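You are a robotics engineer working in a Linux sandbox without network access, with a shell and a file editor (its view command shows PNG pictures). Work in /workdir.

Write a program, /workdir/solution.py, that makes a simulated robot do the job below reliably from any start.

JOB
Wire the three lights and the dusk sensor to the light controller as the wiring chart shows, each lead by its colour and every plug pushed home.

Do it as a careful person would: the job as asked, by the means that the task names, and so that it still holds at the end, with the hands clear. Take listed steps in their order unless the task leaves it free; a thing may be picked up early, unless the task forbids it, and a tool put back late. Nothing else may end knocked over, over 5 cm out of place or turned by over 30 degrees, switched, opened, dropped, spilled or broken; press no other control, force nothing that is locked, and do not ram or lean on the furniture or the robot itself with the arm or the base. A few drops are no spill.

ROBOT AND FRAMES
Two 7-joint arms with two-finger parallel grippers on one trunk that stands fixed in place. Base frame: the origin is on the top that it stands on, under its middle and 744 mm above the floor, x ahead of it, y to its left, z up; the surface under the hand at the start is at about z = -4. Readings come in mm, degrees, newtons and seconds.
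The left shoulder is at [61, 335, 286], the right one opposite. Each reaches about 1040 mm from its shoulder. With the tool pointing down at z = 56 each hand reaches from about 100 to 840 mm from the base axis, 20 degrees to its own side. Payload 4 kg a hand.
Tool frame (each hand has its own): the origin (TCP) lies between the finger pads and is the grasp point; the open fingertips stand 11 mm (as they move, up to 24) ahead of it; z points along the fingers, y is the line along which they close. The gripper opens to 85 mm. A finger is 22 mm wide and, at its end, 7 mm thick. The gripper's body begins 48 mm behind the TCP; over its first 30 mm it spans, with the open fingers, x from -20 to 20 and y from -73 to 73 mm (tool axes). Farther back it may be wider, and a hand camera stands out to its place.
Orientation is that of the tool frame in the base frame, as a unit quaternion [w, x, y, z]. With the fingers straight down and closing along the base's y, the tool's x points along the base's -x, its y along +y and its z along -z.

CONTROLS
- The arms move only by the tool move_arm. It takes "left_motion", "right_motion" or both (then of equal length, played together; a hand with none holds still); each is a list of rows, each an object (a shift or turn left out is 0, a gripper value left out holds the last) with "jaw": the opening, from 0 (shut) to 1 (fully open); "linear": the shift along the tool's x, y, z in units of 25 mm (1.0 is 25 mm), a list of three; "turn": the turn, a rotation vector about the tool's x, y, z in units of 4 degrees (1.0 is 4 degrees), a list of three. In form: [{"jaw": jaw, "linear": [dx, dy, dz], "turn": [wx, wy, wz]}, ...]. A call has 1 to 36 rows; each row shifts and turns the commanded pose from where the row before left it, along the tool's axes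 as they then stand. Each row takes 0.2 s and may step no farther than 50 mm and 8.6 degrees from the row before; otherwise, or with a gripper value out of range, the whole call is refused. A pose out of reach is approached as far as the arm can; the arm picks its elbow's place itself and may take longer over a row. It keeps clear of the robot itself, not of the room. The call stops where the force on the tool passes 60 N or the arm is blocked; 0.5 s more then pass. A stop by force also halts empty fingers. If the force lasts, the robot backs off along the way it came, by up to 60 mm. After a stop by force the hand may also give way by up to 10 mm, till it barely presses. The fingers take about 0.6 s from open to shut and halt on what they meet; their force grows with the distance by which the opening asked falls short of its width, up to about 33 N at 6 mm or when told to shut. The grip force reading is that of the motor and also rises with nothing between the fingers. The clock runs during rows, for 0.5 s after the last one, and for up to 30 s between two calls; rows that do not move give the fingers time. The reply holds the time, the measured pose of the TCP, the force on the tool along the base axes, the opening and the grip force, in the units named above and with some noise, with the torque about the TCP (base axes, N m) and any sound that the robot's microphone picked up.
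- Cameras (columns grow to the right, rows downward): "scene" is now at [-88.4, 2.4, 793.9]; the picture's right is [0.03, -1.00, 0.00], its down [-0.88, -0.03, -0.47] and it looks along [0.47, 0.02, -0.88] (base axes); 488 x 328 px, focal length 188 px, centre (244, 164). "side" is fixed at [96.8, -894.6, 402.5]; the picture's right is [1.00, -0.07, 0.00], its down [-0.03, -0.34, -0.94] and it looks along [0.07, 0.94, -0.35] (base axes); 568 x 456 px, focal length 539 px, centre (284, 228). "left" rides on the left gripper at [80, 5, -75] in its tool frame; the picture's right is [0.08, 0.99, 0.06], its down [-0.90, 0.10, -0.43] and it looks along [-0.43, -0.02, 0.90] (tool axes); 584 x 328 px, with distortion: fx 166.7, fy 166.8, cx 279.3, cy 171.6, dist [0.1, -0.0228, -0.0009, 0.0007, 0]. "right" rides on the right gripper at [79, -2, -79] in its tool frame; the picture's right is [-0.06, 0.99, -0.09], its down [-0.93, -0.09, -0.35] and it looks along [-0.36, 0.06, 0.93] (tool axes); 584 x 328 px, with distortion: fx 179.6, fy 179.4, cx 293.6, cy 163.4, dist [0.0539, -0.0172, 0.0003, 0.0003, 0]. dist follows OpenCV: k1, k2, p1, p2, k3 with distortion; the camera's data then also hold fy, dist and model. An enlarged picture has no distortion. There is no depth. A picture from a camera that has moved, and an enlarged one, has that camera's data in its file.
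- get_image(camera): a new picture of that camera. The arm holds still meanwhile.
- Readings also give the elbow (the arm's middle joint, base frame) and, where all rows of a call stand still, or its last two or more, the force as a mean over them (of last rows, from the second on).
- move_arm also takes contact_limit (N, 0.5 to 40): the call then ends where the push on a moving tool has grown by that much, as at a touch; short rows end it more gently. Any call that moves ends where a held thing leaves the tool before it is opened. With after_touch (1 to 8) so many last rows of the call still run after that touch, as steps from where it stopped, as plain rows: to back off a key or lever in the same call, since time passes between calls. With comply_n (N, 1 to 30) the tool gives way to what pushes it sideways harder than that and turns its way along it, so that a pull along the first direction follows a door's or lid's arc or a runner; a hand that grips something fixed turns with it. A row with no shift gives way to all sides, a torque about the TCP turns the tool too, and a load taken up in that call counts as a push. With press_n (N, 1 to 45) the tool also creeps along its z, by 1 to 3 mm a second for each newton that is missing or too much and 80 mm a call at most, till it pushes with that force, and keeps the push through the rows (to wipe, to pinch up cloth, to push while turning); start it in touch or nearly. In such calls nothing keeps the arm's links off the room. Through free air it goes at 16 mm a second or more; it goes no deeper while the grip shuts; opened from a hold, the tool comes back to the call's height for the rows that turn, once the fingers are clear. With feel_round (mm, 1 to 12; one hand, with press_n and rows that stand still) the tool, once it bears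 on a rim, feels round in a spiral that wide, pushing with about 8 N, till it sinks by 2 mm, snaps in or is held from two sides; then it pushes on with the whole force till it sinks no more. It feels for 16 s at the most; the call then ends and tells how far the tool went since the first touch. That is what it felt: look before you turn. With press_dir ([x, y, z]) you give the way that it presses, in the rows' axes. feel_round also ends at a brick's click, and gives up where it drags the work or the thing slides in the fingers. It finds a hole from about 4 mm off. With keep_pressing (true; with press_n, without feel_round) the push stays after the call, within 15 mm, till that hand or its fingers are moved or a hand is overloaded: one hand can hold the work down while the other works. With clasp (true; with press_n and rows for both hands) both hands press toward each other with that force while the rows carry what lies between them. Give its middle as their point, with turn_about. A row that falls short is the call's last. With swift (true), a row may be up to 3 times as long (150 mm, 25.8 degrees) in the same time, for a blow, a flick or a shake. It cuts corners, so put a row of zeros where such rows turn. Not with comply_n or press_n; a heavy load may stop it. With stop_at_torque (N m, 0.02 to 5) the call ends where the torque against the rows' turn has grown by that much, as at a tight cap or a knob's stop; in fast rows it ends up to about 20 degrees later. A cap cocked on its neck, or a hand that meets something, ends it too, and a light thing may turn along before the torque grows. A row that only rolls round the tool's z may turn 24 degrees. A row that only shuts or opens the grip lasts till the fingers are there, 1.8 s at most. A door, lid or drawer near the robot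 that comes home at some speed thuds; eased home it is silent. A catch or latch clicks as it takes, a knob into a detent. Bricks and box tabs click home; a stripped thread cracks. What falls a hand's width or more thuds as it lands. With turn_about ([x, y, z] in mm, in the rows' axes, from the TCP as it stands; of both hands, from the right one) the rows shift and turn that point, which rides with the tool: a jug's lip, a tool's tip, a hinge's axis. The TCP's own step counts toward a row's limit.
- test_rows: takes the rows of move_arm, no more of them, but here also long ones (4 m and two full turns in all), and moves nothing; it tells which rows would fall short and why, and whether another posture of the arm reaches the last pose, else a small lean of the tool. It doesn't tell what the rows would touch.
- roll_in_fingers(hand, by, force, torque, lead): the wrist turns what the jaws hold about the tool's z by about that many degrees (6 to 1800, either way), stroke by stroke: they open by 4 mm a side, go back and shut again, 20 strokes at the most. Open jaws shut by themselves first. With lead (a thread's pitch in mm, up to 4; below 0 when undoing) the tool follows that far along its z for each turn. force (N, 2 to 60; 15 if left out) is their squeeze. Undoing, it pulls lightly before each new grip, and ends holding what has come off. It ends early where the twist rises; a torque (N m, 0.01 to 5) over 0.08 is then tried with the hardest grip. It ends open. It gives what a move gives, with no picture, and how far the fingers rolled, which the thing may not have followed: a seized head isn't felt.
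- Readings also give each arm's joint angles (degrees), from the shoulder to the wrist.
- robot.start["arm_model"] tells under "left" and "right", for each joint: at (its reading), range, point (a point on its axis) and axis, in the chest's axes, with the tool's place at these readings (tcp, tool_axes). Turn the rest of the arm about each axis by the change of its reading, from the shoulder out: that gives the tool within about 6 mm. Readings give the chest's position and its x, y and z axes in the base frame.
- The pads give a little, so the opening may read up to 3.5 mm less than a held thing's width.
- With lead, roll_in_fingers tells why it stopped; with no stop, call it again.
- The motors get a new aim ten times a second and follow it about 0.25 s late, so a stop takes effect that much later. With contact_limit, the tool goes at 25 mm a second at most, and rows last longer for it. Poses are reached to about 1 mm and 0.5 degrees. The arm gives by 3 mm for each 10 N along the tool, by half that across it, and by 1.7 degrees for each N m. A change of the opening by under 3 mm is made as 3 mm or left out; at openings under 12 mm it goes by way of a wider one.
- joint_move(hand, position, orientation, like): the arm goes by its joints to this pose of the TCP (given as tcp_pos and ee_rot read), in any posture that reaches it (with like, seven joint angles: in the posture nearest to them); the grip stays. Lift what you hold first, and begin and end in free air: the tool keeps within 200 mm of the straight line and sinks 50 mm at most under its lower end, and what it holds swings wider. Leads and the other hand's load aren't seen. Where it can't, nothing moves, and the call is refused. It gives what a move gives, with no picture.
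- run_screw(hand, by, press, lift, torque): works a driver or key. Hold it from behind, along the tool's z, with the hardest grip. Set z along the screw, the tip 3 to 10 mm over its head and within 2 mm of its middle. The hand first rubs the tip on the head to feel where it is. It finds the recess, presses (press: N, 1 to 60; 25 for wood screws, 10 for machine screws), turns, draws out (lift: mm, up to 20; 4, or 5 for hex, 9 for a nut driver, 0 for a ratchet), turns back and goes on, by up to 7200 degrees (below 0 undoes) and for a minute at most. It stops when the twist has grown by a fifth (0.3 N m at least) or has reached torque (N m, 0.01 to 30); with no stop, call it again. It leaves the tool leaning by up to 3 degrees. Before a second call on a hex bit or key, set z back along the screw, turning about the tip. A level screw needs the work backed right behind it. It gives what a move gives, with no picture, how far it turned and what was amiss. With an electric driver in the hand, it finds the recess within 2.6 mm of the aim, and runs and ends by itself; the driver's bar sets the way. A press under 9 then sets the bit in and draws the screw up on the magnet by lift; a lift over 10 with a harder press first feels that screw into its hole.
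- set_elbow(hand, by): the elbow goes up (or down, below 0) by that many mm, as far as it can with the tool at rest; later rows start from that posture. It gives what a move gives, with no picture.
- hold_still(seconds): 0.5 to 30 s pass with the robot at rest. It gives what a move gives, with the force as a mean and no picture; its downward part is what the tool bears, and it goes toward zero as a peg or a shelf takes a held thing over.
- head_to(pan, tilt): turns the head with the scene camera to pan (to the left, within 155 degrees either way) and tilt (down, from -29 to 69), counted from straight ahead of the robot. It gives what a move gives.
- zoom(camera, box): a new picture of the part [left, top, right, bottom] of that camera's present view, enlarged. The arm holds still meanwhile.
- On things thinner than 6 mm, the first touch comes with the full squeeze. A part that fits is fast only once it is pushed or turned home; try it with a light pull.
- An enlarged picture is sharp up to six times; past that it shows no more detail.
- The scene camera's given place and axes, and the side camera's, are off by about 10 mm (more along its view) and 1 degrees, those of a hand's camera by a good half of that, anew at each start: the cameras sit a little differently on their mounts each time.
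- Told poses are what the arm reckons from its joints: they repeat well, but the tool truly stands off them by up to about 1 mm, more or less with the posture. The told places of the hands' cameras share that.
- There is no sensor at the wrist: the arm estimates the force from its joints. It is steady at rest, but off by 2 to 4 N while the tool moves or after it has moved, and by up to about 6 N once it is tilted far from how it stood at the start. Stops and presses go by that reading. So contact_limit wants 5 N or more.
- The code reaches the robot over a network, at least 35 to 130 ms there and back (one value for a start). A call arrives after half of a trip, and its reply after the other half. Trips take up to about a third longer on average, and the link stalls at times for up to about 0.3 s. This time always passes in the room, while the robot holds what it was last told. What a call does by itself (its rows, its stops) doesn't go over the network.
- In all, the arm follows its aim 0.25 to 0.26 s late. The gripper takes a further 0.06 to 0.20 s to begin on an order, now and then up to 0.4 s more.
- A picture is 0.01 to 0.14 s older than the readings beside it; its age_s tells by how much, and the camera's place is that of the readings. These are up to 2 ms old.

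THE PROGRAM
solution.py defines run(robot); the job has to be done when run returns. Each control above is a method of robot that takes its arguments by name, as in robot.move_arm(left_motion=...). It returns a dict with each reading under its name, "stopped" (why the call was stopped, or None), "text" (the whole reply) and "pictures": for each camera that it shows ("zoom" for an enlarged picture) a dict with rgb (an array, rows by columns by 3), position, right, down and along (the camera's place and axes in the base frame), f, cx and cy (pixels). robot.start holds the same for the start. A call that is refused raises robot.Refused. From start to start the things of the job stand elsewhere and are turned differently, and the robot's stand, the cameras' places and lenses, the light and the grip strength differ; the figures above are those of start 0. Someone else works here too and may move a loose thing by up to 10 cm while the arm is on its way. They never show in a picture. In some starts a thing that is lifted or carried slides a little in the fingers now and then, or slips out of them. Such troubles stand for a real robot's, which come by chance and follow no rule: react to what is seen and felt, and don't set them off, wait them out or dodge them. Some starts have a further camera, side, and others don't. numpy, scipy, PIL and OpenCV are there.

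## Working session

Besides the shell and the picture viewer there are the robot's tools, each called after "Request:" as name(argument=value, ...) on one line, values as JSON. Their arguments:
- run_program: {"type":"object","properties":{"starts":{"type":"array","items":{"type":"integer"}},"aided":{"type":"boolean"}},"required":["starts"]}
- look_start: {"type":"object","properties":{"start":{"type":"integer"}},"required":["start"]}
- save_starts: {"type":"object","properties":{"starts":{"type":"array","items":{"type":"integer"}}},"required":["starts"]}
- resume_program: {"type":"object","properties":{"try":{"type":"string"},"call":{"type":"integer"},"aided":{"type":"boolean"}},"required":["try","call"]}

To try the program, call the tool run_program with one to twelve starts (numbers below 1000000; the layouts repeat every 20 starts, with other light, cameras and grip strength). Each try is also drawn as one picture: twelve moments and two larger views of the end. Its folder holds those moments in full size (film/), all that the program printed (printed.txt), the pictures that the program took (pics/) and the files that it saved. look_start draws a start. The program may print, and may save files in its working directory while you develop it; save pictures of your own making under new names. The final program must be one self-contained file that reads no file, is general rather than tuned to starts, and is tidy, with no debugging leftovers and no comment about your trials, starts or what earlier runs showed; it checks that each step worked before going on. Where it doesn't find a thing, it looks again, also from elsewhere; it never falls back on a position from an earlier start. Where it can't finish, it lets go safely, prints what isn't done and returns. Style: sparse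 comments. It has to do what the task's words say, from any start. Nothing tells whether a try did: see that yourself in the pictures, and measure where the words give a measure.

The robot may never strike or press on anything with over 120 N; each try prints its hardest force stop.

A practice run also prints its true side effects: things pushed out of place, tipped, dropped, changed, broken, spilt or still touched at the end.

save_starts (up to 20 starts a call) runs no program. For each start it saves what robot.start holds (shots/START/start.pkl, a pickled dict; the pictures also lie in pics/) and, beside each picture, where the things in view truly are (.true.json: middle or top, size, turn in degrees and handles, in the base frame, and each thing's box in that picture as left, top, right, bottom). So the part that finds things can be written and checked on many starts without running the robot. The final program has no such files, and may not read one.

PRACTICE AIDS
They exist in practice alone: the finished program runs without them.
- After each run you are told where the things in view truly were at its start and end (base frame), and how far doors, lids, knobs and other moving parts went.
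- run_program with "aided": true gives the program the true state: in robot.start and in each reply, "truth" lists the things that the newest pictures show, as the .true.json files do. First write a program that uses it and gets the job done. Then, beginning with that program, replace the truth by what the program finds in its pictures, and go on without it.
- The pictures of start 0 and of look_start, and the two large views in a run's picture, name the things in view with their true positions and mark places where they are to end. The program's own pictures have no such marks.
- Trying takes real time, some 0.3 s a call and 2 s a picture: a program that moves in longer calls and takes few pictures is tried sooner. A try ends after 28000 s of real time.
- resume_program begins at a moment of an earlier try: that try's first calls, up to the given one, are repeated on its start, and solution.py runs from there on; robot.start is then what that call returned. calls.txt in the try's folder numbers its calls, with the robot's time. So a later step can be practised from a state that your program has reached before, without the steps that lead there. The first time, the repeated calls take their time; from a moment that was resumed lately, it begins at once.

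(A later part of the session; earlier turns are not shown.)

```bash
cd /workdir && cat src/g_arm.py src/h_site.py
```

```text
# ---------------------------------------------------------------- moving and looking

def pose_between(start, end, share):
    turn = Rotation.from_matrix(start[1].T @ end[1]).as_rotvec()
    return start[0] + share * (end[0] - start[0]), start[1] @ Rotation.from_rotvec(share * turn).as_matrix()


def angle_between(R0, R1):
    return np.degrees(Rotation.from_matrix(R0.T @ R1).magnitude())


def joint_line(start, end):
    return np.linspace(start, end, 3 + int(np.abs(end - start).max() / 3))


class Rig:
    """The robot, its latest readings and what is known of the room."""

    def __init__(self, robot):
        self.robot, self.state = robot, robot.start
        self.errors = {camera: np.zeros(6) for camera in CAMERAS}
        self.head = View.of('scene', robot.start['pictures']['scene'])
        self.arms = {hand: Arm(self, hand) for hand in HANDS}
        self.posts = np.array([arm.foot for arm in self.arms.values()] + [np.zeros(3)])
        self.stand = robot_stand(self.posts[:2])
        self.room = self.stand
        self.table = -4.0
        self.heard = ''

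    def call(self, control, **arguments):
        try:
            reply = getattr(self.robot, control)(**arguments)
        except self.robot.Refused as refusal:
            raise Trouble(f'{control} was refused: {refusal}') from None
        if 'left_tcp_pos' in reply:
            self.state = reply
        self.heard += ''.join(line for line in reply['text'].splitlines() if 'heard' in line)
        dbg_call(control, arguments, reply)
        return reply

    def space(self, *hands):
        """The room with the named arms standing in it."""
        return self.room.plus(*[self.arms[hand].balls() for hand in hands])

    def hand_clearance(self, p, R, gap, space):
        balls = hand_balls(p, R, gap)
        bulky = balls[..., 3] > 10
        return np.minimum(space.clearance(balls), np.where(bulky, balls[..., 2] - balls[..., 3] - self.table - 12, 99).min(-1))

    def true(self, view):
        return view.corrected(self.errors[view.camera])

    def eye(self, camera):
        """The camera as it stands now, without a new picture."""
        return self.true(self.arms[camera].camera.moved(*self.arms[camera].pose) if camera in HANDS else self.head)

    def enlarge(self, camera, middle, times):
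        size = self.eye(camera).size
        half = size / np.clip(times, 1.1, 6) / 2
        middle = np.clip(middle, half, size - half)
        reply = self.call('zoom', camera=camera, box=np.append(middle - half, middle + half).round(2).tolist())
        return View.of(camera, reply['pictures']['zoom'])

    def look(self, camera, points):
        """A picture, with the camera's data as told, that is enlarged to just hold the points."""
        eye = self.eye(camera)
        pixels = eye.project(points)
        return self.enlarge(camera, (pixels.min(0) + pixels.max(0)) / 2, (eye.size / np.ptp(pixels, axis=0)).min())

    def tiles(self, camera, pixels, times):
        """Overlapping enlarged pictures that cover the pixels."""
        size = self.eye(camera).size
        step = 0.85 * size / times
        pixels = pixels[((pixels > 0) & (pixels < size)).all(1)]
        views = []
        while len(pixels):
            band = pixels[pixels[:, 1] <= pixels[:, 1].min() + step[1]]
            corner = band.min(0)
            views.append(self.enlarge(camera, corner + step / 2, times))
            pixels = pixels[(pixels > corner + step).any(1)]
        return views

    def turn_head(self, target):
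        ray = unit(target - self.head.position)
        self.call('head_to', pan=float(heading(ray)), tilt=float(min(np.degrees(np.arcsin(-ray[2])), 68.5)))
        self.head = View.of('scene', self.call('get_image', camera='scene')['pictures']['scene'])


class Arm:
    """Plans and makes one arm's moves."""

    def __init__(self, rig, hand):
        self.rig, self.hand = rig, hand
        self.other = HANDS[1 - HANDS.index(hand)]
        self.kin = Kinematics(rig.state['arm_model'][hand], np.array(rig.state['chest position']))
        self.foot = self.kin.points[0] * [1, 1, 0]
        self.trail = []
        self.aim = self.pose
        self.camera = View.of(hand, rig.state['pictures'][hand]).moved(*inverse(self.pose))

    def reading(self, name):
        return np.array(self.rig.state[f'{self.hand}_{name}'], float)

    @property
    def q(self):
        return self.reading('joint angles')

    @property
    def gap(self):
        return float(self.reading('finger_gap'))

    @property
    def force(self):
        return self.reading('contact_force')

    @property
    def pose(self):
        return self.reading('tcp_pos'), Rotation.from_quat(np.roll(self.reading('ee_rot'), -1)).as_matrix()

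    def balls(self):
        return np.vstack([*link_balls(self.kin.chain(self.q)[0]), hand_balls(*self.pose, self.gap)])

    def blinds(self):
        """What may stand in the way of this hand's camera."""
        p, R = self.pose
        fingers = gripper_balls(self.gap)
        return self.rig.space(self.other).plus(np.column_stack([p + fingers[:, :3] @ R.T, fingers[:, 3] + 4]),
                                               *link_balls(self.kin.chain(self.q)[0]))

    def link_clearance(self, q, hand, space):
        """The links' distance from obstacles, from the table and from the balls of their own hand."""
        upper, fore = link_balls(self.kin.chain(q)[0])
        links = np.concatenate([upper[..., 3:, :], fore], -2)
        upper, hand = upper[..., None, :], hand[..., None, :, :]
        folded = (length(upper[..., :3] - hand[..., :3]) - upper[..., 3] - hand[..., 3]).min((-2, -1))
        return np.min([space.clearance(links), (links[..., 2] - links[..., 3]).min(-1) - 40, folded], 0)

    def leeway(self, q, space):
        """The room that postures have when they are passed through at speed."""
        hand = hand_balls(*self.kin.pose(q), self.gap)
        height = (hand[..., 2] - hand[..., 3]).min(-1) - self.rig.table - 50
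        return np.min([space.clearance(hand), self.link_clearance(q, hand, space), height], 0)

    def strain(self, q):
        """How awkward postures are: near a limit, with a straight wrist, twisted, or with the elbow low."""
        bends = np.abs(np.moveaxis(q, -1, 0))
        excess = [2 * (20 - self.kin.slack(q)), 2 * (22 - bends[5]), 1.5 * (bends[2] - 75), 0.7 * (bends[4] - 110)]
        return np.maximum(excess, 0).sum(0) + (710 - self.kin.chain(q)[0][..., 3, 2]) ** 2 / 1600

    def thread(self, poses):
        """Cost and postures of the easiest way through close poses without a jump."""
        space = self.rig.space(self.other)
        cost, ways = np.zeros(1), self.q[None, None]
        for k, pose in enumerate(poses):
            q = self.kin.postures(*pose, 4, 7)
            jump = cdist(q, ways[:, -1], 'chebyshev')
            total = cost + (np.where(jump < 32, jump ** 2 / 150, np.inf) if k else jump / 15)
            q, total = (part[np.isfinite(total.min(1))] for part in (q, total))
            if not len(q) or (room := self.link_clearance(q, hand_balls(*pose, 30), space)).max() <= 4:
                return np.inf, None
            cost = (total.min(1) + 2 * (self.strain(q) + 2 * np.maximum(35 - room, 0)) / len(poses))[room > 4]
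            ways = np.concatenate([ways[total.argmin(1)], q[:, None]], 1)[room > 4]
        return cost.min(), ways[cost.argmin(), 1:]

    def above(self, q):
        """Postures that raise the tool step by step from a posture."""
        p, R = self.kin.pose(q)
        steps = [q]
        for rise in (50, 110, 180, 260, 340):
            options = self.kin.postures(p + rise * Z, R)
            if len(options):
                steps.append(options[np.argmin(length(options - steps[-1]) + self.strain(options))])
        return np.array(steps)[1:]

    def route(self, goal):
        """Postures from here to the goal whose straight joins are free."""
        space, start = self.rig.space(self.other), self.q

        def passable(a, b):
            line = joint_line(a, b)
            from_ends = np.minimum(np.abs(line - start).max(1), np.abs(line - goal).max(1))
            return (self.leeway(line, space) > np.minimum(2 * from_ends - 8, 12))[from_ends > 1].all()

        if passable(start, goal):
            return [goal]
        random = np.random.default_rng(0)
        vias = start + random.choice([0, 0.25, 0.5, 0.75, 1], (300, 1)) * (goal - start)
        vias[:, [1, 3]] = random.uniform([-25, 45], [35, 125], (300, 2))
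        vias += random.normal(0, 1, vias.shape) * random.uniform(0, 40, (300, 1)) * [1, 0, 1, 0, 1, 1, 1]
        vias = np.vstack([*self.trail[-8:], self.above(start), self.above(goal), vias[self.kin.slack(vias) > 8]])
        nodes = np.vstack([start, goal, vias[self.leeway(vias, space) > 14][:140]])
        places = self.kin.pose(nodes)[0]
        cost = cdist(nodes, nodes, 'chebyshev') + 0.3 * cdist(nodes, nodes) + 0.1 * cdist(places, places) + 20
        sound = set()
        for _ in range(250):
            path = way_back(dijkstra(cost, indices=1, return_predecessors=True)[1], 0)
            if path[-1] != 1:
                break
            for a, b in zip(path, path[1:]):
                if (a, b) not in sound and not passable(nodes[a], nodes[b]):
                    alike = np.outer(*np.exp(-cdist(nodes[[a, b]], nodes) / 60))
                    cost += 30 * (alike + alike.T)
                    cost[a, b] = cost[b, a] = np.inf
                    break
                sound.add((a, b))
            else:
                return list(nodes[path[1:]])
        raise Trouble(f'the {self.hand} arm finds no free way')

    def hops(self, start, end):
        """Splits a join into pieces whose tool path is nearly straight."""
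        p = self.kin.pose(joint_line(start, end))[0]
        bow = length(p - np.linspace(p[0], p[-1], len(p))).max()
        if bow < 140 and p[:, 2].min() > min(p[0, 2], p[-1, 2]) - 30:
            return [end]
        return self.hops(start, (start + end) / 2) + self.hops((start + end) / 2, end)

    def hop(self, q, pose=None):
        p, R = pose or self.kin.pose(q)
        reply = self.rig.call('joint_move', hand=self.hand, position=p.tolist(), like=q.tolist(),
                              orientation=np.roll(Rotation.from_matrix(R).as_quat(), 1).tolist())
        dbg_hop(self, q, p)
        self.aim = self.pose if reply['stopped'] else (p, R)
        if reply['stopped']:
            raise Trouble(f'the {self.hand} arm was stopped: {reply["stopped"]}')

    def travel(self, goal, pose=None):
        """Goes through free air to a posture."""
        if np.abs(goal - self.q).max() < 5 and pose is None:
            return
        stops = [self.q] + self.route(goal)
        self.trail += stops
        hops = [q for a, b in zip(stops, stops[1:]) for q in self.hops(a, b)]
        for q in hops[:-1]:
            self.hop(q)
        self.hop(goal, pose)

    def park(self):
        """Folds the arm up over its own foot, out of the way and out of the head camera's view."""
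        signs = self.kin.signs
        shapes = [(swing, -15 * np.cos(np.radians(twist)), twist, 60, 0, 95, 0)
                  for swing in range(-160, 161, 20) for twist in (-60, 0, 60)]
        q = np.array(shapes) * signs
        q[:, [1, 3, 5]] *= signs[3]
        q[:, 6] = np.clip(self.q[6], -120, 120)
        q = q[self.leeway(q, self.rig.space(self.other)) > 15]
        if not len(q):
            raise Trouble(f'the {self.hand} arm has no room to stand back')
        wanted = self.foot * [1, 1.35, 0] + [230, 0, 0]
        cost = np.abs(q - self.q).max(1) + length((self.kin.pose(q)[0] - wanted)[:, :2]) / 2 + np.abs(q[:, 2]) / 2
        self.travel(q[cost.argmin()])

    def rows(self, rows, **options):
        reply = self.rig.call('move_arm', **{f'{self.hand}_motion': rows}, **options)
        if reply['stopped'] or 'press_n' in options:
            self.aim = self.pose
        return reply['stopped']

    def slide(self, p, R=None, step=20, **options):
        """Moves the tool in a straight line; tells why it stopped early, if it did."""
        start = self.aim
        end = self.aim = p, start[1] if R is None else R
        count = int(np.clip(np.ceil(max(length(p - start[0]) / step, angle_between(start[1], end[1]) / 6)), 1, 36))
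        turn = Rotation.from_matrix(start[1].T @ end[1]).as_rotvec(degrees=True) / count / 4
        shift = (p - start[0]) / count / 25
        return self.rows([{'linear': (shift @ pose_between(start, end, k / count)[1]).tolist(), 'turn': turn.tolist()}
                          for k in range(count)], **options)

    def ease(self, pose, posture=None):
        """Slides to a pose, ready to stop at a touch, and keeps the arm near the planned posture."""
        if stopped := self.slide(*pose, contact_limit=13):
            raise Trouble(f'the {self.hand} hand was stopped: {stopped}')
        short = length(self.pose[0] - pose[0]) > 6 or angle_between(self.pose[1], pose[1]) > 4
        dbg_ease(self, pose, posture)
        if length(self.force) > 17 or short and posture is None:
            self.aim = self.pose
            raise Trouble(f'the {self.hand} hand is held back')
        if posture is not None and (short or np.abs(self.q - posture).max() > 22):
            self.hop(posture, pose)

    def open_to(self, gap):
        if abs(gap - self.gap) > 2:
            self.rows([{'jaw': float(gap / 85)}, {}])

    def view_from(self, points, wanted, facing):
        """Brings the hand's camera near the wanted place, with points of a surface in plain sight."""
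        target = points.mean(0)
        space, distance = self.rig.space(self.other), length(wanted - target)
        random = np.random.default_rng(0)
        places = wanted + random.normal(0, distance / 3, (150, 3)) * np.linspace(0, 1, 150)[:, None]
        places = places[(unit(places - target) @ facing > 0.4) & (length(places - target) > 125)]
        sight = unit([-0.14, 0, 1])
        in_tool = np.array([np.cross(Y, sight), Y, sight])
        options = []
        for place in sorted(places, key=lambda place: length(place - wanted)):
            if len(options) > 40:
                break
            if space.hides(place, points).any():
                continue
            ahead = unit(target - place)
            side = unit(np.cross(ahead, [0.01, 0, 1]))
            turns = spin(ahead, np.arange(0, 360, 30)) @ np.array([np.cross(side, ahead), side, ahead]).T @ in_tool
            for R in turns:
                p = place - R @ self.camera.position
                q = self.kin.postures(p, R, 10, 8) if self.rig.hand_clearance(p, R, self.gap, space) > 15 else []
                if len(q) and len(q := q[(self.leeway(q, space) > 18) & (self.strain(q) < 40)]):
                    cost = (np.abs(q - self.q).max(1) / 2 + 2 * self.strain(q) + 200 * length(place - wanted) / distance
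                            - 2 * np.minimum(self.leeway(q, self.rig.stand), 50))
                    options.append((cost.min(), q[cost.argmin()]))
        for _, q in sorted(options, key=lambda option: option[0])[:3]:
            try:
                return self.travel(q)
            except Trouble as trouble:
                print(trouble)
        raise Trouble(f'the {self.hand} hand finds no place to look from')


# ---------------------------------------------------------------- getting to know the bench

def attempt(step, *arguments):
    """Runs a step that may fail, and tells whether it worked."""
    try:
        step(*arguments)
    except Trouble as trouble:
        print(trouble)
        return False
    return True


class Site:
    """Finds the controller, the chart and the sockets."""

    def __init__(self, rig):
        self.rig = rig
        self.bench = self.chart = None
        self.sightings, self.sockets, self.surveyed = [], {}, False
        self.seated = {}

    def survey(self):
        rig = self.rig
        if not attempt(self.find_controller):
            for arm in rig.arms.values():
                arm.slide(arm.foot + 310 * unit((arm.pose[0] - arm.foot) * [1, 1, 0]) + 520 * Z)
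            rig.turn_head(300 * X)
            self.find_controller()
        self.furnish()
        for arm in rig.arms.values():
            attempt(arm.park)
        if not any(attempt(self.read_chart, left) for left in (0, 200, -200)):
            raise Trouble('the chart was not read')
        rig.turn_head(self.bench.at(-100))
        self.find_sockets()

    def find_controller(self):
        rig = self.rig
        for share in itertools.product((0.5, 0.35, 0.65), repeat=2):
            strips = controller_strips(rig.enlarge('scene', share * rig.head.size, 2.8))
            if strips:
                strips = controller_strips(rig.enlarge('scene', rig.head.project(strips[0][1]), 3))
            dbg('strips', strips[:1])
            if strips and strips[0][0] < 1.3:
                _, middle, along = strips[0]
                inward = np.cross(Z, along) * np.sign(np.cross(Z, along) @ middle)
                self.bench = Frame(middle * [1, 1, 0] - 42 * inward + rig.table * Z, inward)
                return
        raise Trouble('the controller is not in view')

    def furnish(self):
        """Sets up what the arms keep clear of: the fittings, the zone behind them and the walls."""
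        bench = self.bench
        boxes = [bench.box((start, 500), (-700, 700), (0, top)) for start, top in [(115, 130), (160, 210), (230, 310), (375, 2000)]]
        boxes += [bench.box((-900, 500), (645, 800), (0, 2000)), bench.box((-900, -720), (-1200, 800), (0, 2000))]
        if self.surveyed:
            boxes.append(bench.box((0, 100), (-120, 120), (0, bench.local(self.sockets['A'].origin)[2] + 45)))
            for name, (top, *lamp) in SHAPES.items():
                socket = self.sockets[name]
                _, left, up = bench.local(socket.origin)
                boxes += [socket.box((0, 82), (-40, 40), (-up, top)), socket.box(*lamp), bench.box((-22, 0), (left - 12, left + 12), (0, 6))]
            boxes += [self.sockets[name].box((-50, 0), (-11, 11), (-11, 11)) for name in self.seated]
        else:
            boxes += [bench.box((-30, 115), span, (0, top)) for span, top in [((-440, -140), 215), ((-140, 140), 100), ((140, 440), 215)]]
        self.rig.room = Space(self.rig.stand.balls, self.rig.stand.boxes + boxes)

    def read_chart(self, left):
        rig = self.rig
        rig.turn_head(self.bench.at(200, left, 100))
        wide = rig.look('scene', self.bench.corners((200, 330), (-380, 300), (60, 290)))
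        bands = green_bands(wide, 250, 5)
        if not bands:
            raise Trouble('the chart is not in view')
        title = Frame(bands[0][1], self.bench.inward)
        half = bands[0][3] / 2 + 30
        self.chart = read_chart(rig.look('scene', title.at([30, 30, -130, -130], [-half, half] * 2, [30, 30, -230, -230])), title.inward)
        print('chart:', self.chart)

    def sight(self, camera, left, names):
        front = Frame(self.bench.at(0, left, 40), self.bench.inward)
        view = self.rig.look(camera, front.corners((-15, 15), (-120, 120), (-25, 50)))
        seen = sight_sockets(self.rig.true(view), front, 145, names)
        dbg('sight', camera, left, [name for name, _ in seen])
        if seen:
            self.sightings += [Sighting(name, view, hole) for name, hole in seen]
            self.rig.errors, front, holes, self.sightings = adjust(self.sightings, self.bench)
            self.sockets = {name: Frame(hole, front.inward) for name, hole in holes.items()}
            middle = front.local(holes['A'] / 2 + holes['D'] / 2)[1] if {'A', 'D'} <= set(holes) else 0
            self.bench = Frame(front.at(0, middle), front.inward)
            self.furnish()

    def visit(self, arm, left, names, bearing, distance):
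        points, outward = self.bench.at(-32, left + np.array([-60, 0, 60]), 70), -self.bench.inward
        arm.view_from(points, points[1] + distance * spin(Z, bearing) @ unit(Z + outward), outward)
        self.sight(arm.hand, left, names)

    def sure(self):
        """Whether each socket was seen twice and each hand's camera has seen enough to be set right."""
        names, cameras = [s.name for s in self.sightings], [s.view.camera for s in self.sightings]
        return min(map(names.count, LETTERS + DEVICES)) >= 2 and min(map(cameras.count, HANDS)) >= 6

    def find_sockets(self):
        stations = [(260, DEVICES), (0, LETTERS), (-260, DEVICES)]
        for station in stations:
            self.sight('scene', *station)
        for bearing, (side, hand) in itertools.product((25, -10, 45), zip((1, -1), HANDS)):
            if self.sure():
                break
            arm = self.rig.arms[hand]
            for k, turn, distance in [(0, -side, 240), (1, 0, 320), (1, side, 180), (1, -side, 145), (2, -side, 210)]:
                attempt(self.visit, arm, *stations[::side][k], turn * bearing, distance)
            attempt(arm.park)
        if len(self.sockets) < 8:
            raise Trouble('not all sockets were found')
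        self.surveyed = True
        self.furnish()
        dbg_sockets(self)
```

```bash
cd /workdir && cat src/i_plans.py
```

```text
# ---------------------------------------------------------------- planning moves

@dataclass
class End:
    """A loose end of a lead, with its plug if that was seen and the cord's run from it."""
    colour: str
    socket: str
    partner: str
    plug: Plug
    run: np.ndarray
    wrapped: float


@dataclass
class Move:
    """Tool poses and postures, from hovering over a thing to the end of its way; grip is the tool in the thing's frame."""
    arm: Arm
    grip: tuple
    poses: list
    cost: float
    postures: np.ndarray
    plug: Plug = None


def grip_on(thickness, tilt, flip, lean=0):
    """A grip from above, tilted back and leaning aside, with the fingers' lowest corner just over the table."""
    R = spin(X, lean) @ spin(Y, -tilt) @ DOWN @ spin(Z, flip)
    corner = np.abs(R[2, :2]) @ [11, thickness / 2 + 11]
    return (1.6 + corner - thickness / 2) * Z - finger_reach(thickness) * R[:, 2], R


def hovering(pose):
    """The pose drawn back so that the hand's camera sees past the fingers."""
    return pose[0] + pose[1] @ [-25, 0, -90], pose[1]


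def sweep(keys, grip, step):
    """Tool poses that take a held thing through keys of place, yaw and roll."""
    keys = np.array(keys)
    counts = np.maximum(length(np.diff(keys[:, :3], axis=0)), 3 * length(np.diff(keys[:, 3:], axis=0))) // step + 2
    states = np.vstack([keys[:1]] + [np.linspace(a, b, int(count))[1:] for a, b, count in zip(keys, keys[1:], counts)])
    return compose((states[:, :3], spin(Z, states[:, 3]) @ spin(X, states[:, 4])), grip)


class Planner:
    """Works out moves that both keep clear of everything and suit one of the arms."""

    def __init__(self, site):
        self.site, self.rig = site, site.rig
        self.random = np.random.default_rng(0)

    def clearance(self, p, R):
        return self.rig.hand_clearance(p, R, 28, self.rig.room).min()

    def fetching(self, keys, grip, whim=0):
        """The move that takes a thing through the keys and leaves it, or None."""
        ends = sweep(keys[:1], grip, 15), sweep(keys[-1:], grip, 15)
        parts = *ends, *map(hovering, ends), sweep(keys, grip, 15)
        arms = [arm for arm in self.rig.arms.values() if all(arm.kin.spans(*part) for part in parts)]
        if not arms or any(self.clearance(*part) < 3 for part in parts):
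            return None
        poses = list(zip(*sweep(keys, grip, 46)))
        poses = [hovering(poses[0]), *poses, hovering(poses[-1])]
        move = min((Move(arm, grip, poses, *arm.thread(poses)) for arm in arms), key=lambda move: move.cost + whim * self.random.random())
        return move if move.cost < 130 + whim else None

    def touching(self, table):
        """A move down to a bare spot of the table."""
        spots = self.site.bench.at(*np.mgrid[-260:-50:20, -300:301:20]).reshape(-1, 3)
        bare = np.minimum(table.elbow_room(None, spots), table.read(ndimage.distance_transform_edt(table.seen), spots))
        bare = np.min([bare] + [length(spots - plug.middle) - 20 for plug in table.plugs], 0)
        for spot, yaw in itertools.product(sorted(spots[bare > 24], key=lambda spot: length(spot - self.site.bench.at(-130))), (0, 90, 270)):
            if move := self.fetching([[*spot + 8 * Z, heading(self.site.bench.inward) + yaw, 0]], grip_on(0, 0, 0)):
                return move
        raise Trouble('no bare spot of the table is in reach')

    def crossings(self, arm, start, end, grip, room, anchor):
        """Yields keys from one to another that stay in front of the fittings, off the stand and within the cord's reach."""
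        bench = self.site.bench
        lane = -50 - min(length((end - start)[:2]) / 5, 40)
        for spread in np.minimum(np.linspace(0, 4, 160), 1):
            shares = np.sort(np.clip([[0.25], [0.75]] + spread * self.random.normal(0, [0.25, 0.7, 0.7], (2, 3)), 0, 1), 0)
            vias = start + shares[:, [0, 0, 0, 1, 2]] * (end - start)
            vias[:, :3] -= np.maximum(bench.local(vias[:, :3])[:, :1] - lane, 0) * bench.inward
            vias += spread * self.random.normal(0, [35, 35, 0, 10, 10], (2, 5))
            vias[:, 2] += 220 * spread * self.random.random() * self.random.uniform(0.3, 1, 2)
            keys = [start, *vias, end]
            p, R = sweep(keys, grip, 15)
            track = compose((p, R), inverse(grip))[0]
            if (arm.kin.spans(p, R) and bench.local(track)[:, 0].max() < max(bench.local(start[:3])[0] + 1, -25)
                    and (anchor is None or length(track - anchor).max() < max(length(track[0] - anchor) + 5, 420))
                    and self.rig.stand.distance(track * [1, 1, 0] + 80 * Z).min() > 12 and self.clearance(p, R) > room):
                yield keys

    def plugging(self, end, whim):
        """A move that takes a plug to just in front of its socket, or None."""
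        plug, socket, partner = end.plug, self.site.sockets[end.socket], self.site.seated.get(end.partner)
        # The plug is turned the way that leaves the cord in an open loop.
        outward = 90 * np.sign(-socket.local(self.site.sockets[end.partner].origin)[1])
        last_yaw = heading(socket.inward)
        first = np.array([*plug.middle, last_yaw + outward + wrap(heading(plug.pin) - last_yaw - outward), 0])
        lifted = first + [0, 0, 45, 0, 0]
        options = []
        for tilt, flip, lean in itertools.product((25, 14, 34, 4), (0, 180), (0, -8, 8)):
            grip = grip_on(plug.width, tilt, flip, lean)
            rise = sweep([first, lifted], grip, 46)
            below = min(self.clearance(*rise), self.clearance(*hovering(rise)))
            arms = [arm for arm in self.rig.arms.values() if below > 2 and arm.kin.spans(*rise) and arm.kin.spans(*hovering(rise))]
            for roll in range(-60, 61, 15) if arms else ():
                seat, gate = (np.array([*socket.at(-back), last_yaw, roll - lean]) for back in (plug.width, 1.6 * plug.width + 9))
                over = gate + [*spin(socket.inward, roll) @ (32 * Z), 0, 0]
                entry = sweep([over, gate, seat, over], grip, 20)
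                room = min(below, self.clearance(*entry))
                penalty = abs(tilt - 25) + flip / 6 + 0.6 * abs(roll) + 5 * abs(lean) + 12 * max(5 - room, 0)
                options += [(penalty + whim * self.random.random(), arm, grip, room, [over, gate, seat])
                            for arm in arms if room > 0.5 and arm.kin.spans(*entry)]
        best, tries = None, 0
        for penalty, arm, grip, room, entry in sorted(options, key=lambda option: option[0]):
            if tries > 16 or best and best.cost < penalty + 25 + 10 * tries:
                break
            if all(np.isfinite(arm.thread(list(zip(*sweep(keys, grip, 46))))[0]) for keys in (entry, [first, lifted])):
                tries += 1
                for keys in itertools.islice(self.crossings(arm, lifted, entry[0], grip, min(room - 0.1, 8), partner and partner.tail), 3):
                    poses = list(zip(*sweep([first, *keys, *entry[1:]], grip, 46)))
                    poses.insert(0, hovering(poses[0]))
                    cost, postures = arm.thread(poses)
                    if cost + penalty < (best.cost if best else np.inf):
                        best = Move(arm, grip, poses[:-1], cost + penalty, postures[:-1], plug)
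                        break
        return best

    def drawing(self, end, table, whim):
        """A move that takes the lead by its cord or by a plug and draws this end into the open, or None."""
        bench, run, arc = self.site.bench, end.run.copy(), arc_lengths(end.run)
        anchored = end.partner in self.site.seated
        along = unit(np.gradient(run, axis=0))
        free = ndimage.minimum_filter1d(table.elbow_room(end.colour, run), 7)
        free = np.min([free] + [length(run - plug.middle) - 28 for plug in table.plugs], 0)
        plain = ndimage.minimum_filter1d(table.read(cv2.dilate(table.cords[end.colour].astype('u1'), disc(7)), run), 7) > 0
        spots = np.flatnonzero(plain & (free > 7) & (arc < arc[-1] - 130 * anchored))[::4]
        handles = {k: plug for k in (0, len(run) - 1) for plug in table.plugs if length((plug.tail - run[k])[:2]) < 8}
        for k, plug in handles.items():
            run[k], free[k] = plug.middle, table.elbow_room(end.colour, plug.middle)
        spots = [k for k in [*spots, *handles] if arc[k] >= 1.1 * end.wrapped]
        k, turn, far = np.array(list(itertools.product(spots, range(-180, 180, 30), (60, 110, 170, 240, 320))), int).reshape(-1, 3).T
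        goals = run[k] + far[:, None] * apply(spin(Z, turn), along[k])
        # The plug follows the cord's run until the cord is straight.
        bend = np.maximum(k - 25, 0)
        gain = length(goals - run[bend]) - (arc[k] - arc[bend])
        on_run = run[np.minimum(np.searchsorted(arc, gain), len(run) - 1)]
        plugs = np.where((gain < arc[bend])[:, None], on_run, goals + arc[k, None] * unit(run[bend] - goals))
        worth = (np.where(gain < 1.2 * end.wrapped, 0.5 * (gain - 1.2 * end.wrapped) - 150, self.openness(plugs))
                 + np.minimum(table.elbow_room(end.colour, plugs), 25) + 5 * np.minimum(free[k], 18)
                 - 0.12 * far - 0.1 * arc[k] - 0.15 * np.abs(turn) * (k > 0) + whim * self.random.random(len(k)))
        inward, left, _ = bench.local(goals).T
        allowed = (inward < -55) & (inward > -330) & (np.abs(left) < 480) & (gain > 35) & ((k == 0) | (np.abs(turn) <= 120))
        if anchored:
            allowed &= length(goals - run[-1]) < arc[-1] - arc[k] - 30
        grips, tries = {}, Counter()
        for i in [i for i in np.argsort(-worth) if allowed[i]]:
            plug = handles.get(k[i])
            first = np.array([*run[k[i]], heading(plug.pin if plug else along[k[i]]), 0])
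            if k[i] not in grips:
                grips[k[i]] = self.grips_at(first, plug)
            tries[k[i]] += 1
            swing = turn[i] / 2 if k[i] else 0
            keys = [first, first + [0, 0, 28, 0, 0], *[[*goals[i] + up * Z, first[3] + swing, 0] for up in (28, 12)]]
            for grip in grips[k[i]] if tries[k[i]] < 12 else ():
                if move := self.fetching(keys, grip, whim):
                    dbg('draw', end.colour, end.socket, 'at', arc[k[i]], bool(plug), bench.local(run[k[i]]), 'turn', turn[i], 'far', far[i], 'worth', worth[i], 'free', free[k[i]], 'plug to', bench.local(plugs[i]), dbg_move(move))
                    return replace(move, plug=plug)
        return None

    def openness(self, places):
        """How well places on the table are seen and reached by both arms; zero at best."""
        rig = self.rig
        lacks = [140 - rig.stand.distance(places + 80 * Z), 1.6 * (self.site.bench.local(places)[:, 0] + 100),
                 0.5 * (320 - cdist(places, rig.posts[:2]).min(1)), 30 * rig.space(*HANDS).hides(rig.head.position, places)]
        return -np.maximum(lacks, 0).sum(0)

    def grips_at(self, key, plug):
        """A few grips by which an arm can lift a plug, or the cord, from a place."""
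        shapes = itertools.product(*([(0, 15, -15, 30), (0, 180), (0, -8, 8, -16, 16, -24, 24)] if plug else [(0,), (0, 180), (0, -6, 6)]))
        grips = []
        for shape in sorted(shapes, key=lambda shape: abs(shape[0]) + 2 * abs(shape[2])):
            grip = grip_on(plug.width if plug else 6, *shape)
            rise = sweep([key, key + [0, 0, 28, 0, 0]], grip, 46)
            if len(grips) < 4 and abs(shape[0]) + 2 * abs(shape[2]) < 50 and self.clearance(*rise) >= 3:
                if any(np.isfinite(arm.thread(list(zip(*rise)))[0]) for arm in self.rig.arms.values()):
                    grips.append(grip)
        return grips
```

```bash
cd /workdir && cat src/j_job.py; cat dev/dbg.py
```

```text
# ---------------------------------------------------------------- the job

class Job:
    """Looks at the table, makes the most promising move and looks again, until all is wired."""

    def __init__(self, site):
        self.site, self.rig, self.planner = site, site.rig, Planner(site)
        self.width = 16.3
        self.failures, self.awkward = Counter(), set()

    def park(self):
        for arm in self.rig.arms.values():
            attempt(arm.park)

    def peer(self, point):
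        """Brings a hand's camera to see a point that is hidden from the head, and gives its name."""
        post = min(self.rig.posts, key=lambda post: length(post - point))
        away = unit((point - post) * [1, 1, 0])
        point = point + away * max(75 - length((point - post)[:2]), 0)
        for arm in sorted(self.rig.arms.values(), key=lambda arm: length(arm.foot - point)):
            if attempt(arm.view_from, point[None], point + 260 * Z + 110 * away, Z):
                return arm.hand
        raise Trouble('no hand can look there')

    def photograph(self, table, camera, points, times):
        rig = self.rig
        eye, blinds = rig.eye(camera), rig.arms[camera].blinds() if camera in HANDS else rig.space(*HANDS)
        views = [rig.true(view) for view in rig.tiles(camera, eye.project(points[~blinds.hides(eye.position, points)]), times)]
        if not views:
            raise Trouble('the table is not in view')
        dbg_views(self, views, blinds)
        table.add(views, blinds, self.width)

    def search(self, table, spot):
        points = table.points(20)
        self.photograph(table, self.peer(spot + 15 * Z), points[length(points - spot) < 190], 2.2)

    def overview(self):
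        self.park()
        table = TableMap(self.site.bench, 40, 430, 630)
        self.photograph(table, 'scene', table.points(20), 4)
        return table

    def wrap_length(self, run):
        """How much cord from the run's start has to be drawn out from behind a post."""
        inward, left, _ = np.moveaxis((run[:, None] - self.rig.posts) @ self.site.bench.axes.T, -1, 0)
        behind = (inward[1:] < 0) & (left[1:] * left[:-1] <= 0)
        return arc_lengths(run)[1:][behind[:, behind.sum(0) % 2 == 1].any(1)].max(initial=0)

    def ends_of(self, colour, table):
        site = self.site
        names = sorted(site.chart[colour], key=lambda name: (name not in site.seated, site.bench.local(site.sockets[name].origin)[1]))
        plugs = [site.seated[name] for name in names if name in site.seated]
        if len(plugs) == 2:
            return []
        plugs = (plugs + [plug for plug in table.plugs if plug.colour == colour])[:2]
        run = table.trace(colour, self.rig.posts, *[plug.tail for plug in plugs])
        if names[0] not in site.seated and (run[0] - run[-1]) @ site.bench.left > 0:
            names.reverse()
        return [End(colour, *names[::way], plug, run[::way], self.wrap_length(run[::way]))
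                for way, plug in zip((1, -1), plugs + [None, None]) if names[::way][0] not in site.seated]

    def loose_ends(self, table):
        """The ends still to be plugged in; the hands look for those that the head does not see."""
        searched = []
        while True:
            ends, spots = [], []
            for colour in COLOURS:
                try:
                    ends += self.ends_of(colour, table)
                except Trouble as trouble:
                    print(trouble)
                    spots += [self.site.bench.at(-150, left) for left in (400, -400, 0)]
            spots = [end.run[0] + 30 * unit(end.run[0] - end.run[6]) for end in ends if not end.plug] + spots
            spots = [spot for spot in spots if all(length(spot - other) > 70 for other in searched)]
            if not spots or len(searched) == 4:
                self.park()
                dbg_state(self, table, ends)
                return ends
            searched.append(spots[0])
            attempt(self.search, table, spots[0])

    def touch_down(self, arm, depth):
        """Lowers the fingers till they touch, and gives the TCP's place there."""
        if not arm.slide(arm.aim[0] - depth * Z, step=1, contact_limit=6):
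            raise Trouble('the table was not felt')
        return arm.pose[0]

    def feel_table(self):
        move = self.planner.touching(self.overview())
        arm, bench = move.arm, self.site.bench
        arm.travel(move.postures[0], move.poses[0])
        try:
            arm.open_to(16)
            arm.ease(move.poses[1])
            height = self.touch_down(arm, 26)[2] - finger_reach(arm.gap)
        finally:
            arm.slide(*move.poses[0])
        dbg('table', height, [t['centre'][2] - t['size'][0] / 2 for t in _TRUTH.get('now', []) if 'plug' in t['name']])
        self.rig.table = bench.origin[2] = height
        self.site.furnish()

    def close_look(self, move, opening):
        """Hovers over the thing to be taken and maps the table round it."""
        arm, spot = move.arm, compose(move.poses[1], inverse(move.grip))[0]
        arm.travel(move.postures[0], move.poses[0])
        arm.open_to(opening)
        view = self.rig.true(self.rig.look(arm.hand, around(spot, 50)))
        table = TableMap(Frame(np.append(spot[:2], self.rig.table), X), 60, 60, 60)
        table.add([view], arm.blinds(), self.width)
        return spot, view, table

    def lower_onto(self, arm, pose):
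        if self.planner.clearance(*pose) < 0:
            raise Trouble('there is no room for the fingers')
        arm.slide(pose[0] + 45 * Z, pose[1])
        arm.slide(pose[0] + 20 * Z, contact_limit=6)

    def take_plug(self, move):
        """Grips the plug, and gives the tool's pose in the plug's frame."""
        arm, colour = move.arm, move.plug.colour
        spot, view, table = self.close_look(move, move.plug.width + 11)
        near = [plug for plug in table.plugs if plug.colour == colour and length(plug.middle - spot) < 25 and plug.pin @ move.plug.pin > 0.9]
        plug = fit_plug([view], near[0] if near else move.plug, (2, 2, 0.7, 3, 3, 4, 0.4))
        dbg_plug('hover', view, plug, move.plug)
        if plug.score < 0.55 or filling(view, plug) < 0.6:
            raise Trouble(f'the {colour} plug is not where it was')
        level = spin(Z, heading(plug.pin))
        p, R = compose((plug.middle, level), move.grip)
        beside = grid(plug.middle, level[:, 0], level[:, 1], (-10, 0, 10), (-13, 13))
        lifts = (3,) if table.elbow_room(colour, beside).min() < 7 else (0, 3.5)
        self.lower_onto(arm, (p, R))
        for lift in lifts:
            arm.open_to(plug.width + 11)
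            if arm.slide(p + lift * Z, step=2, contact_limit=6):
                if arm.pose[0][2] > p[2] + 5.5:
                    raise Trouble(f'something lies over the {colour} plug')
                arm.slide(arm.pose[0] + Z)
            arm.open_to(0)
            dbg('  grip', lift, arm.gap, arm.force, arm.pose[0] - p)
            if -2 < arm.gap - plug.width < 2 + 8 * abs(R[2, 1]):
                return compose(inverse(plug.pose), arm.pose)
        raise Trouble(f'the {colour} plug was not gripped well')

    def take_cord(self, move, colour):
        arm, R = move.arm, move.poses[1][1]
        spot, view, table = self.close_look(move, 16)
        dbg_image('cord', view.rgb)
        cord = table.points(1)[table.cords[colour]]
        if not len(cord) or length(cord - spot).min() > 15:
            raise Trouble(f'the {colour} cord is not where it was')
        cord = cord[length(cord - cord[length(cord - spot).argmin()]) < 14]
        along = np.linalg.svd(cord - cord.mean(0))[2][0]
        swing = spin(Z, wrap(2 * (heading(along) - heading(R[:, 0]))) / 2)
        self.lower_onto(arm, (cord.mean(0) + swing @ (move.poses[1][0] - spot), swing @ R))
        arm.slide(arm.aim[0] - 14 * Z, step=3, contact_limit=6)
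        arm.slide(self.touch_down(arm, 16) + 0.8 * Z)
        arm.open_to(0)
        dbg('  cord grip', arm.gap, arm.force, arm.pose[0][2] - self.rig.table - 24)
        if not 1 < arm.gap < 6.5:
            raise Trouble(f'the {colour} cord was not gripped well')

    def carry(self, arm, steps):
        gap = arm.gap
        for pose, posture in steps:
            arm.ease(pose, posture)
            if arm.gap < 0.6 * gap:
                raise Trouble('the lead slipped out of the fingers')

    def sight_grip(self, arm, colour, grip):
        """The tool's pose in the frame of the held plug, as the hand's camera sees it."""
        p, R = inverse(grip)
        pin = unit(R[:, 0] * [1, 0, 1])
        left = Y * np.sign(R[1, 1])
        guess = Plug(colour, *compose(arm.pose, (p * [1, 0, 1], np.column_stack([pin, left, np.cross(pin, left)]))), arm.gap + 0.2)
        view = self.rig.true(self.rig.look(arm.hand, around(guess.middle, 32)))
        for spread in (1, 3):
            plug = fit_plug([view], guess, (1.5 * spread, 0.4, 1.5 * spread, 0.5, 4 * spread, 0.7, 0.1))
            dbg_plug('held', view, plug, guess)
            if plug.score > 0.6:
                return compose(inverse(plug.pose), arm.pose)
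        raise Trouble(f'the {colour} plug sits badly in the fingers')

    def push_home(self, arm, seat, inward, feel):
        """Pushes till the plug snaps in or will go no farther, and tells whether it is home."""
        rig, calm = self.rig, arm.force
        snaps = rig.heard.count('snap')
        arm.slide(seat[0] - 10 * inward, step=4, contact_limit=8)
        if feel:
            arm.rows([{}] * 3, press_n=20, press_dir=(inward @ arm.aim[1]).tolist(), feel_round=6)
        for _ in range(16):
            push, short = (calm - arm.force) @ inward, (seat[0] - arm.pose[0]) @ inward
            dbg('  push', push, 'short', short, 'F', arm.force - calm)
            if rig.heard.count('snap') > snaps:
                return short < 4
            if push > 43 or push > 13 and short > 7.5 or short < -4:
                return abs(short) < 1
            arm.slide(arm.aim[0] + 3.5 * inward, step=2)
        return False

    def insert(self, end, move, grip):
        arm, socket = move.arm, self.site.sockets[end.socket]
        gate = compose(move.poses[-1], inverse(move.grip))
        home = Plug(end.colour, socket.at(-arm.gap - 0.2), gate[1], arm.gap + 0.2)
        for feel in (False, True, True):
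            grip = self.sight_grip(arm, end.colour, grip)
            seat = compose(home.pose, grip)
            if self.planner.clearance(*seat) < -1 or angle_between(grip[1], move.grip[1]) > 20:
                raise Trouble(f'the {end.colour} plug has slid too far in the fingers')
            arm.ease(compose(gate, grip))
            if self.push_home(arm, seat, socket.inward, feel):
                arm.slide(arm.pose[0], step=5)
                self.site.seated[end.socket], self.width = home, home.width
                return
            arm.slide(*compose(gate, grip), step=5)
        raise Trouble(f'the {end.colour} plug does not go into {end.socket}')

    def set_down(self, move):
        """Takes a held plug back along its way to where there is room, and lowers it."""
        arm = move.arm
        reached = min(range(1, len(move.poses)), key=lambda k: length(move.poses[k][0] - arm.pose[0]) + angle_between(move.poses[k][1], arm.pose[1]))
        for k in range(reached - 1, 1, -1):
            p, R = move.poses[k]
            arm.slide(p, R)
            low = np.append(p[:2], move.poses[1][0][2] + 6)
            if self.planner.clearance(np.linspace(low, p, 5), R) > 22 or k == 2:
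                arm.slide(low, contact_limit=6)
                return

    def let_go(self, arm, opening):
        """Opens the fingers and draws them off by the way that has most room."""
        arm.open_to(opening)
        p, R = arm.pose
        rise = self.rig.table + 100 - p[2]
        if rise > 5:
            upright = unit(Z - R[:, 1] * R[2, 1])
            ways = [np.linspace(p, p + max(rise, 30) * spin(R[:, 1], lean) @ upright, 6)[1:] for lean in (0, -15, 15, -30, 30)]
            arm.slide(max(ways, key=lambda way: min(self.planner.clearance(way, R), 12))[-1], R, contact_limit=15)

    def plug_in(self, end, move):
        arm = move.arm
        try:
            grip = self.take_plug(move)
            self.carry(arm, zip(move.poses[2:], [*move.postures[2:-1], None]))
            self.insert(end, move, grip)
            print(f'{end.colour} is in {end.socket}')
        except Trouble:
            if 2 < arm.gap < self.width + 5:
                attempt(self.set_down, move)
            raise
        finally:
            self.let_go(arm, self.width + 11)
            self.site.furnish()

    def draw_out(self, end, move):
        try:
            if move.plug:
                self.take_plug(move)
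            else:
                self.take_cord(move, end.colour)
            self.carry(move.arm, zip(move.poses[2:-2], move.postures[2:]))
            move.arm.slide(move.poses[-2][0] - 6 * Z, step=4, contact_limit=7)
        finally:
            self.let_go(move.arm, self.width + 11)

    def urgency(self, end, ends, table):
        """Plugs that later work would bury come first, and so do moves that pull the cord rather than push it."""
        socket = self.site.sockets[end.socket]
        others = np.array([socket.local(other.run[0]) for other in ends if other is not end]).reshape(-1, 3)
        buried = ((others[:, 0] > -130) & (np.abs(others[:, 1]) < 65)).sum()
        pull = length(socket.origin - end.run[-1]) - length(end.run[0] - end.run[-1])
        crowded = end.plug is not None and table.elbow_room(end.colour, end.plug.middle) < 18
        return 0.15 * pull - 60 * buried - 40 * crowded - 40 * (end.partner in self.site.seated) - 70 * self.failures[end.socket]

    def advance(self):
        """Makes one move."""
        table = self.overview()
        ends = self.loose_ends(table)
        steps = [(self.urgency(end, ends, table) - drawing * (60 + end.wrapped / 4), drawing, end) for end in ends for drawing in (False, True)]
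        for _, drawing, end in sorted(steps, key=lambda step: -step[0]):
            whim = 40 * min(self.failures[end.socket], 3)
            if drawing:
                move = self.planner.drawing(end, table, whim)
            else:
                move = end.plug and not end.wrapped and end.socket not in self.awkward and self.planner.plugging(end, whim)
            dbg('try', end.colour, end.socket, 'draw' if drawing else 'plug', dbg_move(move))
            if move:
                self.awkward.discard(end.socket)
                if not attempt(self.draw_out if drawing else self.plug_in, end, move):
                    self.failures[end.socket] += 1
                    if not drawing and self.failures[end.socket] > 1:
                        self.awkward.add(end.socket)
                return
        self.awkward.clear()
        raise Trouble('no move was found')

    def check_seat(self, name):
        """Looks whether a plug is still home in its socket."""
        rig, home = self.rig, self.site.seated[name]
        hidden = rig.space(*HANDS).hides(rig.eye('scene').position, np.array([home.middle, home.tail]) + 13 * Z).any()
        view = rig.true(rig.look(self.peer(home.middle + 13 * Z) if hidden else 'scene', around(home.middle, 45)))
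        plug = fit_plug([view], home, (2, 1, 0.3, 4, 1, 1, 0.2))
        dbg_plug('seat', view, plug, home)
        if plug.score < 0.4 or filling(view, plug) < 0.5 or (home.middle - plug.middle) @ home.pin > 3.5:
            del self.site.seated[name]
            self.site.furnish()
            raise Trouble(f'the plug in {name} is not home')

    def wire(self):
        seated = self.site.seated
        if not any(attempt(self.feel_table) for _ in range(3)):
            raise Trouble("the table's height is not known")
        idle = 0
        for _ in range(40):
            self.rig.heard = ''
            idle = 0 if attempt(self.advance) else idle + 1
            if len(seated) == 8 or 'pop' in self.rig.heard:
                for name in list(seated):
                    self.park()
                    attempt(self.check_seat, name)
            if len(seated) == 8 or idle == 3:
                return


def run(robot):
    site = Site(Rig(robot))
    job = Job(site)
    if attempt(site.survey) or attempt(site.survey):
        attempt(job.wire)
    job.park()
    missing = [name for name in LETTERS + DEVICES if name not in site.seated]
    print('not done: no plug in ' + ', '.join(missing) if missing else 'done: all eight plugs are home')
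    dbg_end(site)
import pickle as _pickle, time as _time
np.set_printoptions(precision=1, suppress=True, linewidth=200)
_N = [0]
_T0 = _time.time()
def dbg(*a):
    print(f'[{_time.time()-_T0:.0f}]', *[np.round(x, 2) if isinstance(x, (float, np.floating)) else x for x in a], flush=True)
def dbg_image(name, image):
    _N[0] += 1
    image = np.clip(np.asarray(image, float), 0, 255).astype('u1')
    cv2.imwrite(f'd{_N[0]:03d}_{name}.jpg', image[..., ::-1] if image.ndim == 3 else image)
def dbg_save(name, *things):
    _N[0] += 1
    def plain(t):
        if isinstance(t, (list, tuple)): return [plain(x) for x in t]
        if isinstance(t, dict): return {k: plain(x) for k, x in t.items()}
        if hasattr(t, '__dataclass_fields__'):
            d = {k: plain(getattr(t, k)) for k in t.__dataclass_fields__}
            if 'rgb' in d: d['rgb'] = np.clip(d['rgb'], 0, 255).astype('u1')
            return {'_cls': type(t).__name__, **d}
        return t
    _pickle.dump(plain(things), open(f'd{_CALLS[0]:04d}_{_N[0]:03d}_{name}.pkl', 'wb'))
_CALLS = [0]
_SIM = [0.0]
_TRUTH = {}
def dbg(*a):
    print(f'[{_CALLS[0]} {_SIM[0]:.0f}s]', *[np.round(x, 2) if isinstance(x, (float, np.floating)) else x for x in a], flush=True)
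def dbg_call(control, arguments, reply):
    _CALLS[0] += 1
    _SIM[0] = reply.get('time', _SIM[0])
    if reply.get('truth'): _TRUTH['now'] = reply['truth']
    extra = [l for l in reply['text'].split('\n') if l and not l.startswith(('time', 'left_', 'right_', 'chest', 'head', 'left joints', 'right joints'))]
    if control not in ('zoom', 'get_image') and (extra or reply['stopped']): dbg('  >', control, reply['stopped'], extra)
def dbg_hop(arm, q, p):
    if np.abs(arm.q - q).max() > 8 or length(arm.pose[0] - p) > 2: dbg('  hop off', arm.hand, q, arm.q, arm.pose[0] - p)
def dbg_marks(image, points, lines=()):
    image = np.ascontiguousarray(np.clip(image, 0, 255).astype('u1'))
    for p in points: cv2.circle(image, tuple(np.round(p).astype(int).tolist()), 16, (255, 0, 255), 1)
    for l in lines: cv2.polylines(image, [np.round(l).astype('i4')], False, (0, 255, 0), 1)
    return image
def dbg_image(name, image):
    _N[0] += 1
    image = np.clip(np.asarray(image, float), 0, 255).astype('u1')
    cv2.imwrite(f'd{_CALLS[0]:04d}_{_N[0]:03d}_{name}.jpg', image[..., ::-1] if image.ndim == 3 else image)
def dbg_sockets(site):
    dbg('bench', site.bench.origin, heading(site.bench.inward), site.rig.errors)
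    dbg({name: (site.bench.local(s.origin)[1:], ''.join(g.view.camera[0] for g in site.sightings if g.name == name)) for name, s in site.sockets.items()})
if '_f' not in globals():
    import builtins as _b
    def print(*a, flush=True):
        with open('log.txt', 'a') as f: _b.print(*a, file=f)
def dbg_found(plug, view):
    _TRUTH.setdefault('found', []).append((plug, filling(view, plug)))
def dbg_ease(arm, pose, q):
    drift = 0 if q is None else np.abs(arm.q - q).max()
    if drift > 22 or length(arm.pose[0] - pose[0]) > 3 or length(arm.force) > 8:
        dbg('  ease', arm.hand, 'off', arm.pose[0] - pose[0], angle_between(arm.pose[1], pose[1]), 'F', arm.force, 'q', arm.q, 'plan', q)
def dbg_true(plug):
    T = [t for t in _TRUTH.get('now') or [] if t['name'] == plug.colour + ' plug']
    if not T: return None
    t = min(T, key=lambda t: length(plug.middle - t['centre']))
    return plug.turn.T @ (plug.middle - t['centre']), t['size'][0]
def dbg_plug(name, view, plug, guess=None):
    im = np.ascontiguousarray(np.clip(view.rgb, 0, 255).astype('u1'))
    eye = (plug.turn.T @ (view.position - plug.middle) / plug.width)[None]
    for outline in (body_outline, boot_outline):
        pts, _, w = outline(eye)
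        for uv in view.project(plug.middle + pts[0][w[0] > 0] * plug.width @ plug.turn.T):
            cv2.circle(im, tuple(np.clip(uv, -99, 9999).round().astype(int).tolist()), 2, (0, 255, 0), -1)
    dbg_image(name, im)
    rel = () if guess is None else (guess.turn.T @ (plug.middle - guess.middle), Rotation.from_matrix(guess.turn.T @ plug.turn).as_rotvec(degrees=True))
    dbg(' ', name, plug.colour, 'score', plug.score, 'fill', filling(view, plug), 'w', plug.width, *rel, 'true', dbg_true(plug))
    dbg_save(name, view, plug, guess)
def dbg_state(job, table, ends):
    rig, site = job.rig, job.site
    dbg_map(table, table.plugs, [e.run for e in ends])
    dbg('ends', [(e.colour, e.socket, site.bench.local(e.run[0])[:2].round().tolist(), e.plug and round(float(e.plug.score), 2), int(e.wrapped)) for e in ends])
def dbg_map(m, plugs=(), routes=(), name='map'):
    im = np.ascontiguousarray(np.clip(m.rgb, 0, 255).astype('u1'))
    im[~m.seen] = (70, 40, 70)
    im[m.cords['white']] = (160, 255, 255)
    for r in routes: cv2.polylines(im, [m.pixel(r).astype('i4')], False, (0, 120, 0), 1)
    for p in plugs:
        c = p.middle + np.array([[1, .5, 0], [1.6, 0, 0], [1, -.5, 0], [-1, -.5, 0], [-1, .5, 0]]) * p.width @ p.turn.T
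        cv2.polylines(im, [m.pixel(c).astype('i4')], True, (255, 0, 255), 1)
        cv2.putText(im, f'{p.colour[0]}{p.score:.2f}', tuple((m.pixel(p.middle) + [-15, 28]).tolist()), 0, 0.5, (0, 0, 0), 1)
    dbg_image(name, im)
def dbg_move(m):
    if not m: return '-'
    R = m.grip[1]; roll = compose(m.poses[-1], inverse(m.grip))[1]
    return f"{m.arm.hand[0]} t{np.degrees(np.arcsin(R[0,2])):.0f}{'F' if R[1,1]<0 else ''} l{np.degrees(np.arcsin(R[2,1]*np.sign(R[1,1]))):.0f} r{np.degrees(np.arcsin(roll[2,1])):.0f} c{m.cost:.0f} n{len(m.poses)} h{max(p[2] for p, _ in m.poses[1:-1]):.0f}"
def dbg_views(job, views, blinds):
    rig, site = job.rig, job.site
    if '_f' in globals(): return
    if 'saved' not in _TRUTH:
        _TRUTH['saved'] = 1
        dbg_save('site', site.bench, site.sockets, rig.errors, views, {k: v for k, v in rig.state.items() if k != 'pictures'},
                 {**rig.robot.start, 'pictures': {k: v for k, v in rig.robot.start['pictures'].items() if k != 'side'}}, _TRUTH.get('now'))
    else:
        dbg_save('views', views, blinds, site.seated, rig.table, {k: v for k, v in rig.state.items() if k != 'pictures'}, rig.head)
def dbg_end(site):
    import builtins
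    site.rig.look('scene', site.bench.corners((-250, 60), (-380, 380), (0, 60)))
    builtins.print('SEATED', len(site.seated), 'calls', _CALLS[0])
```

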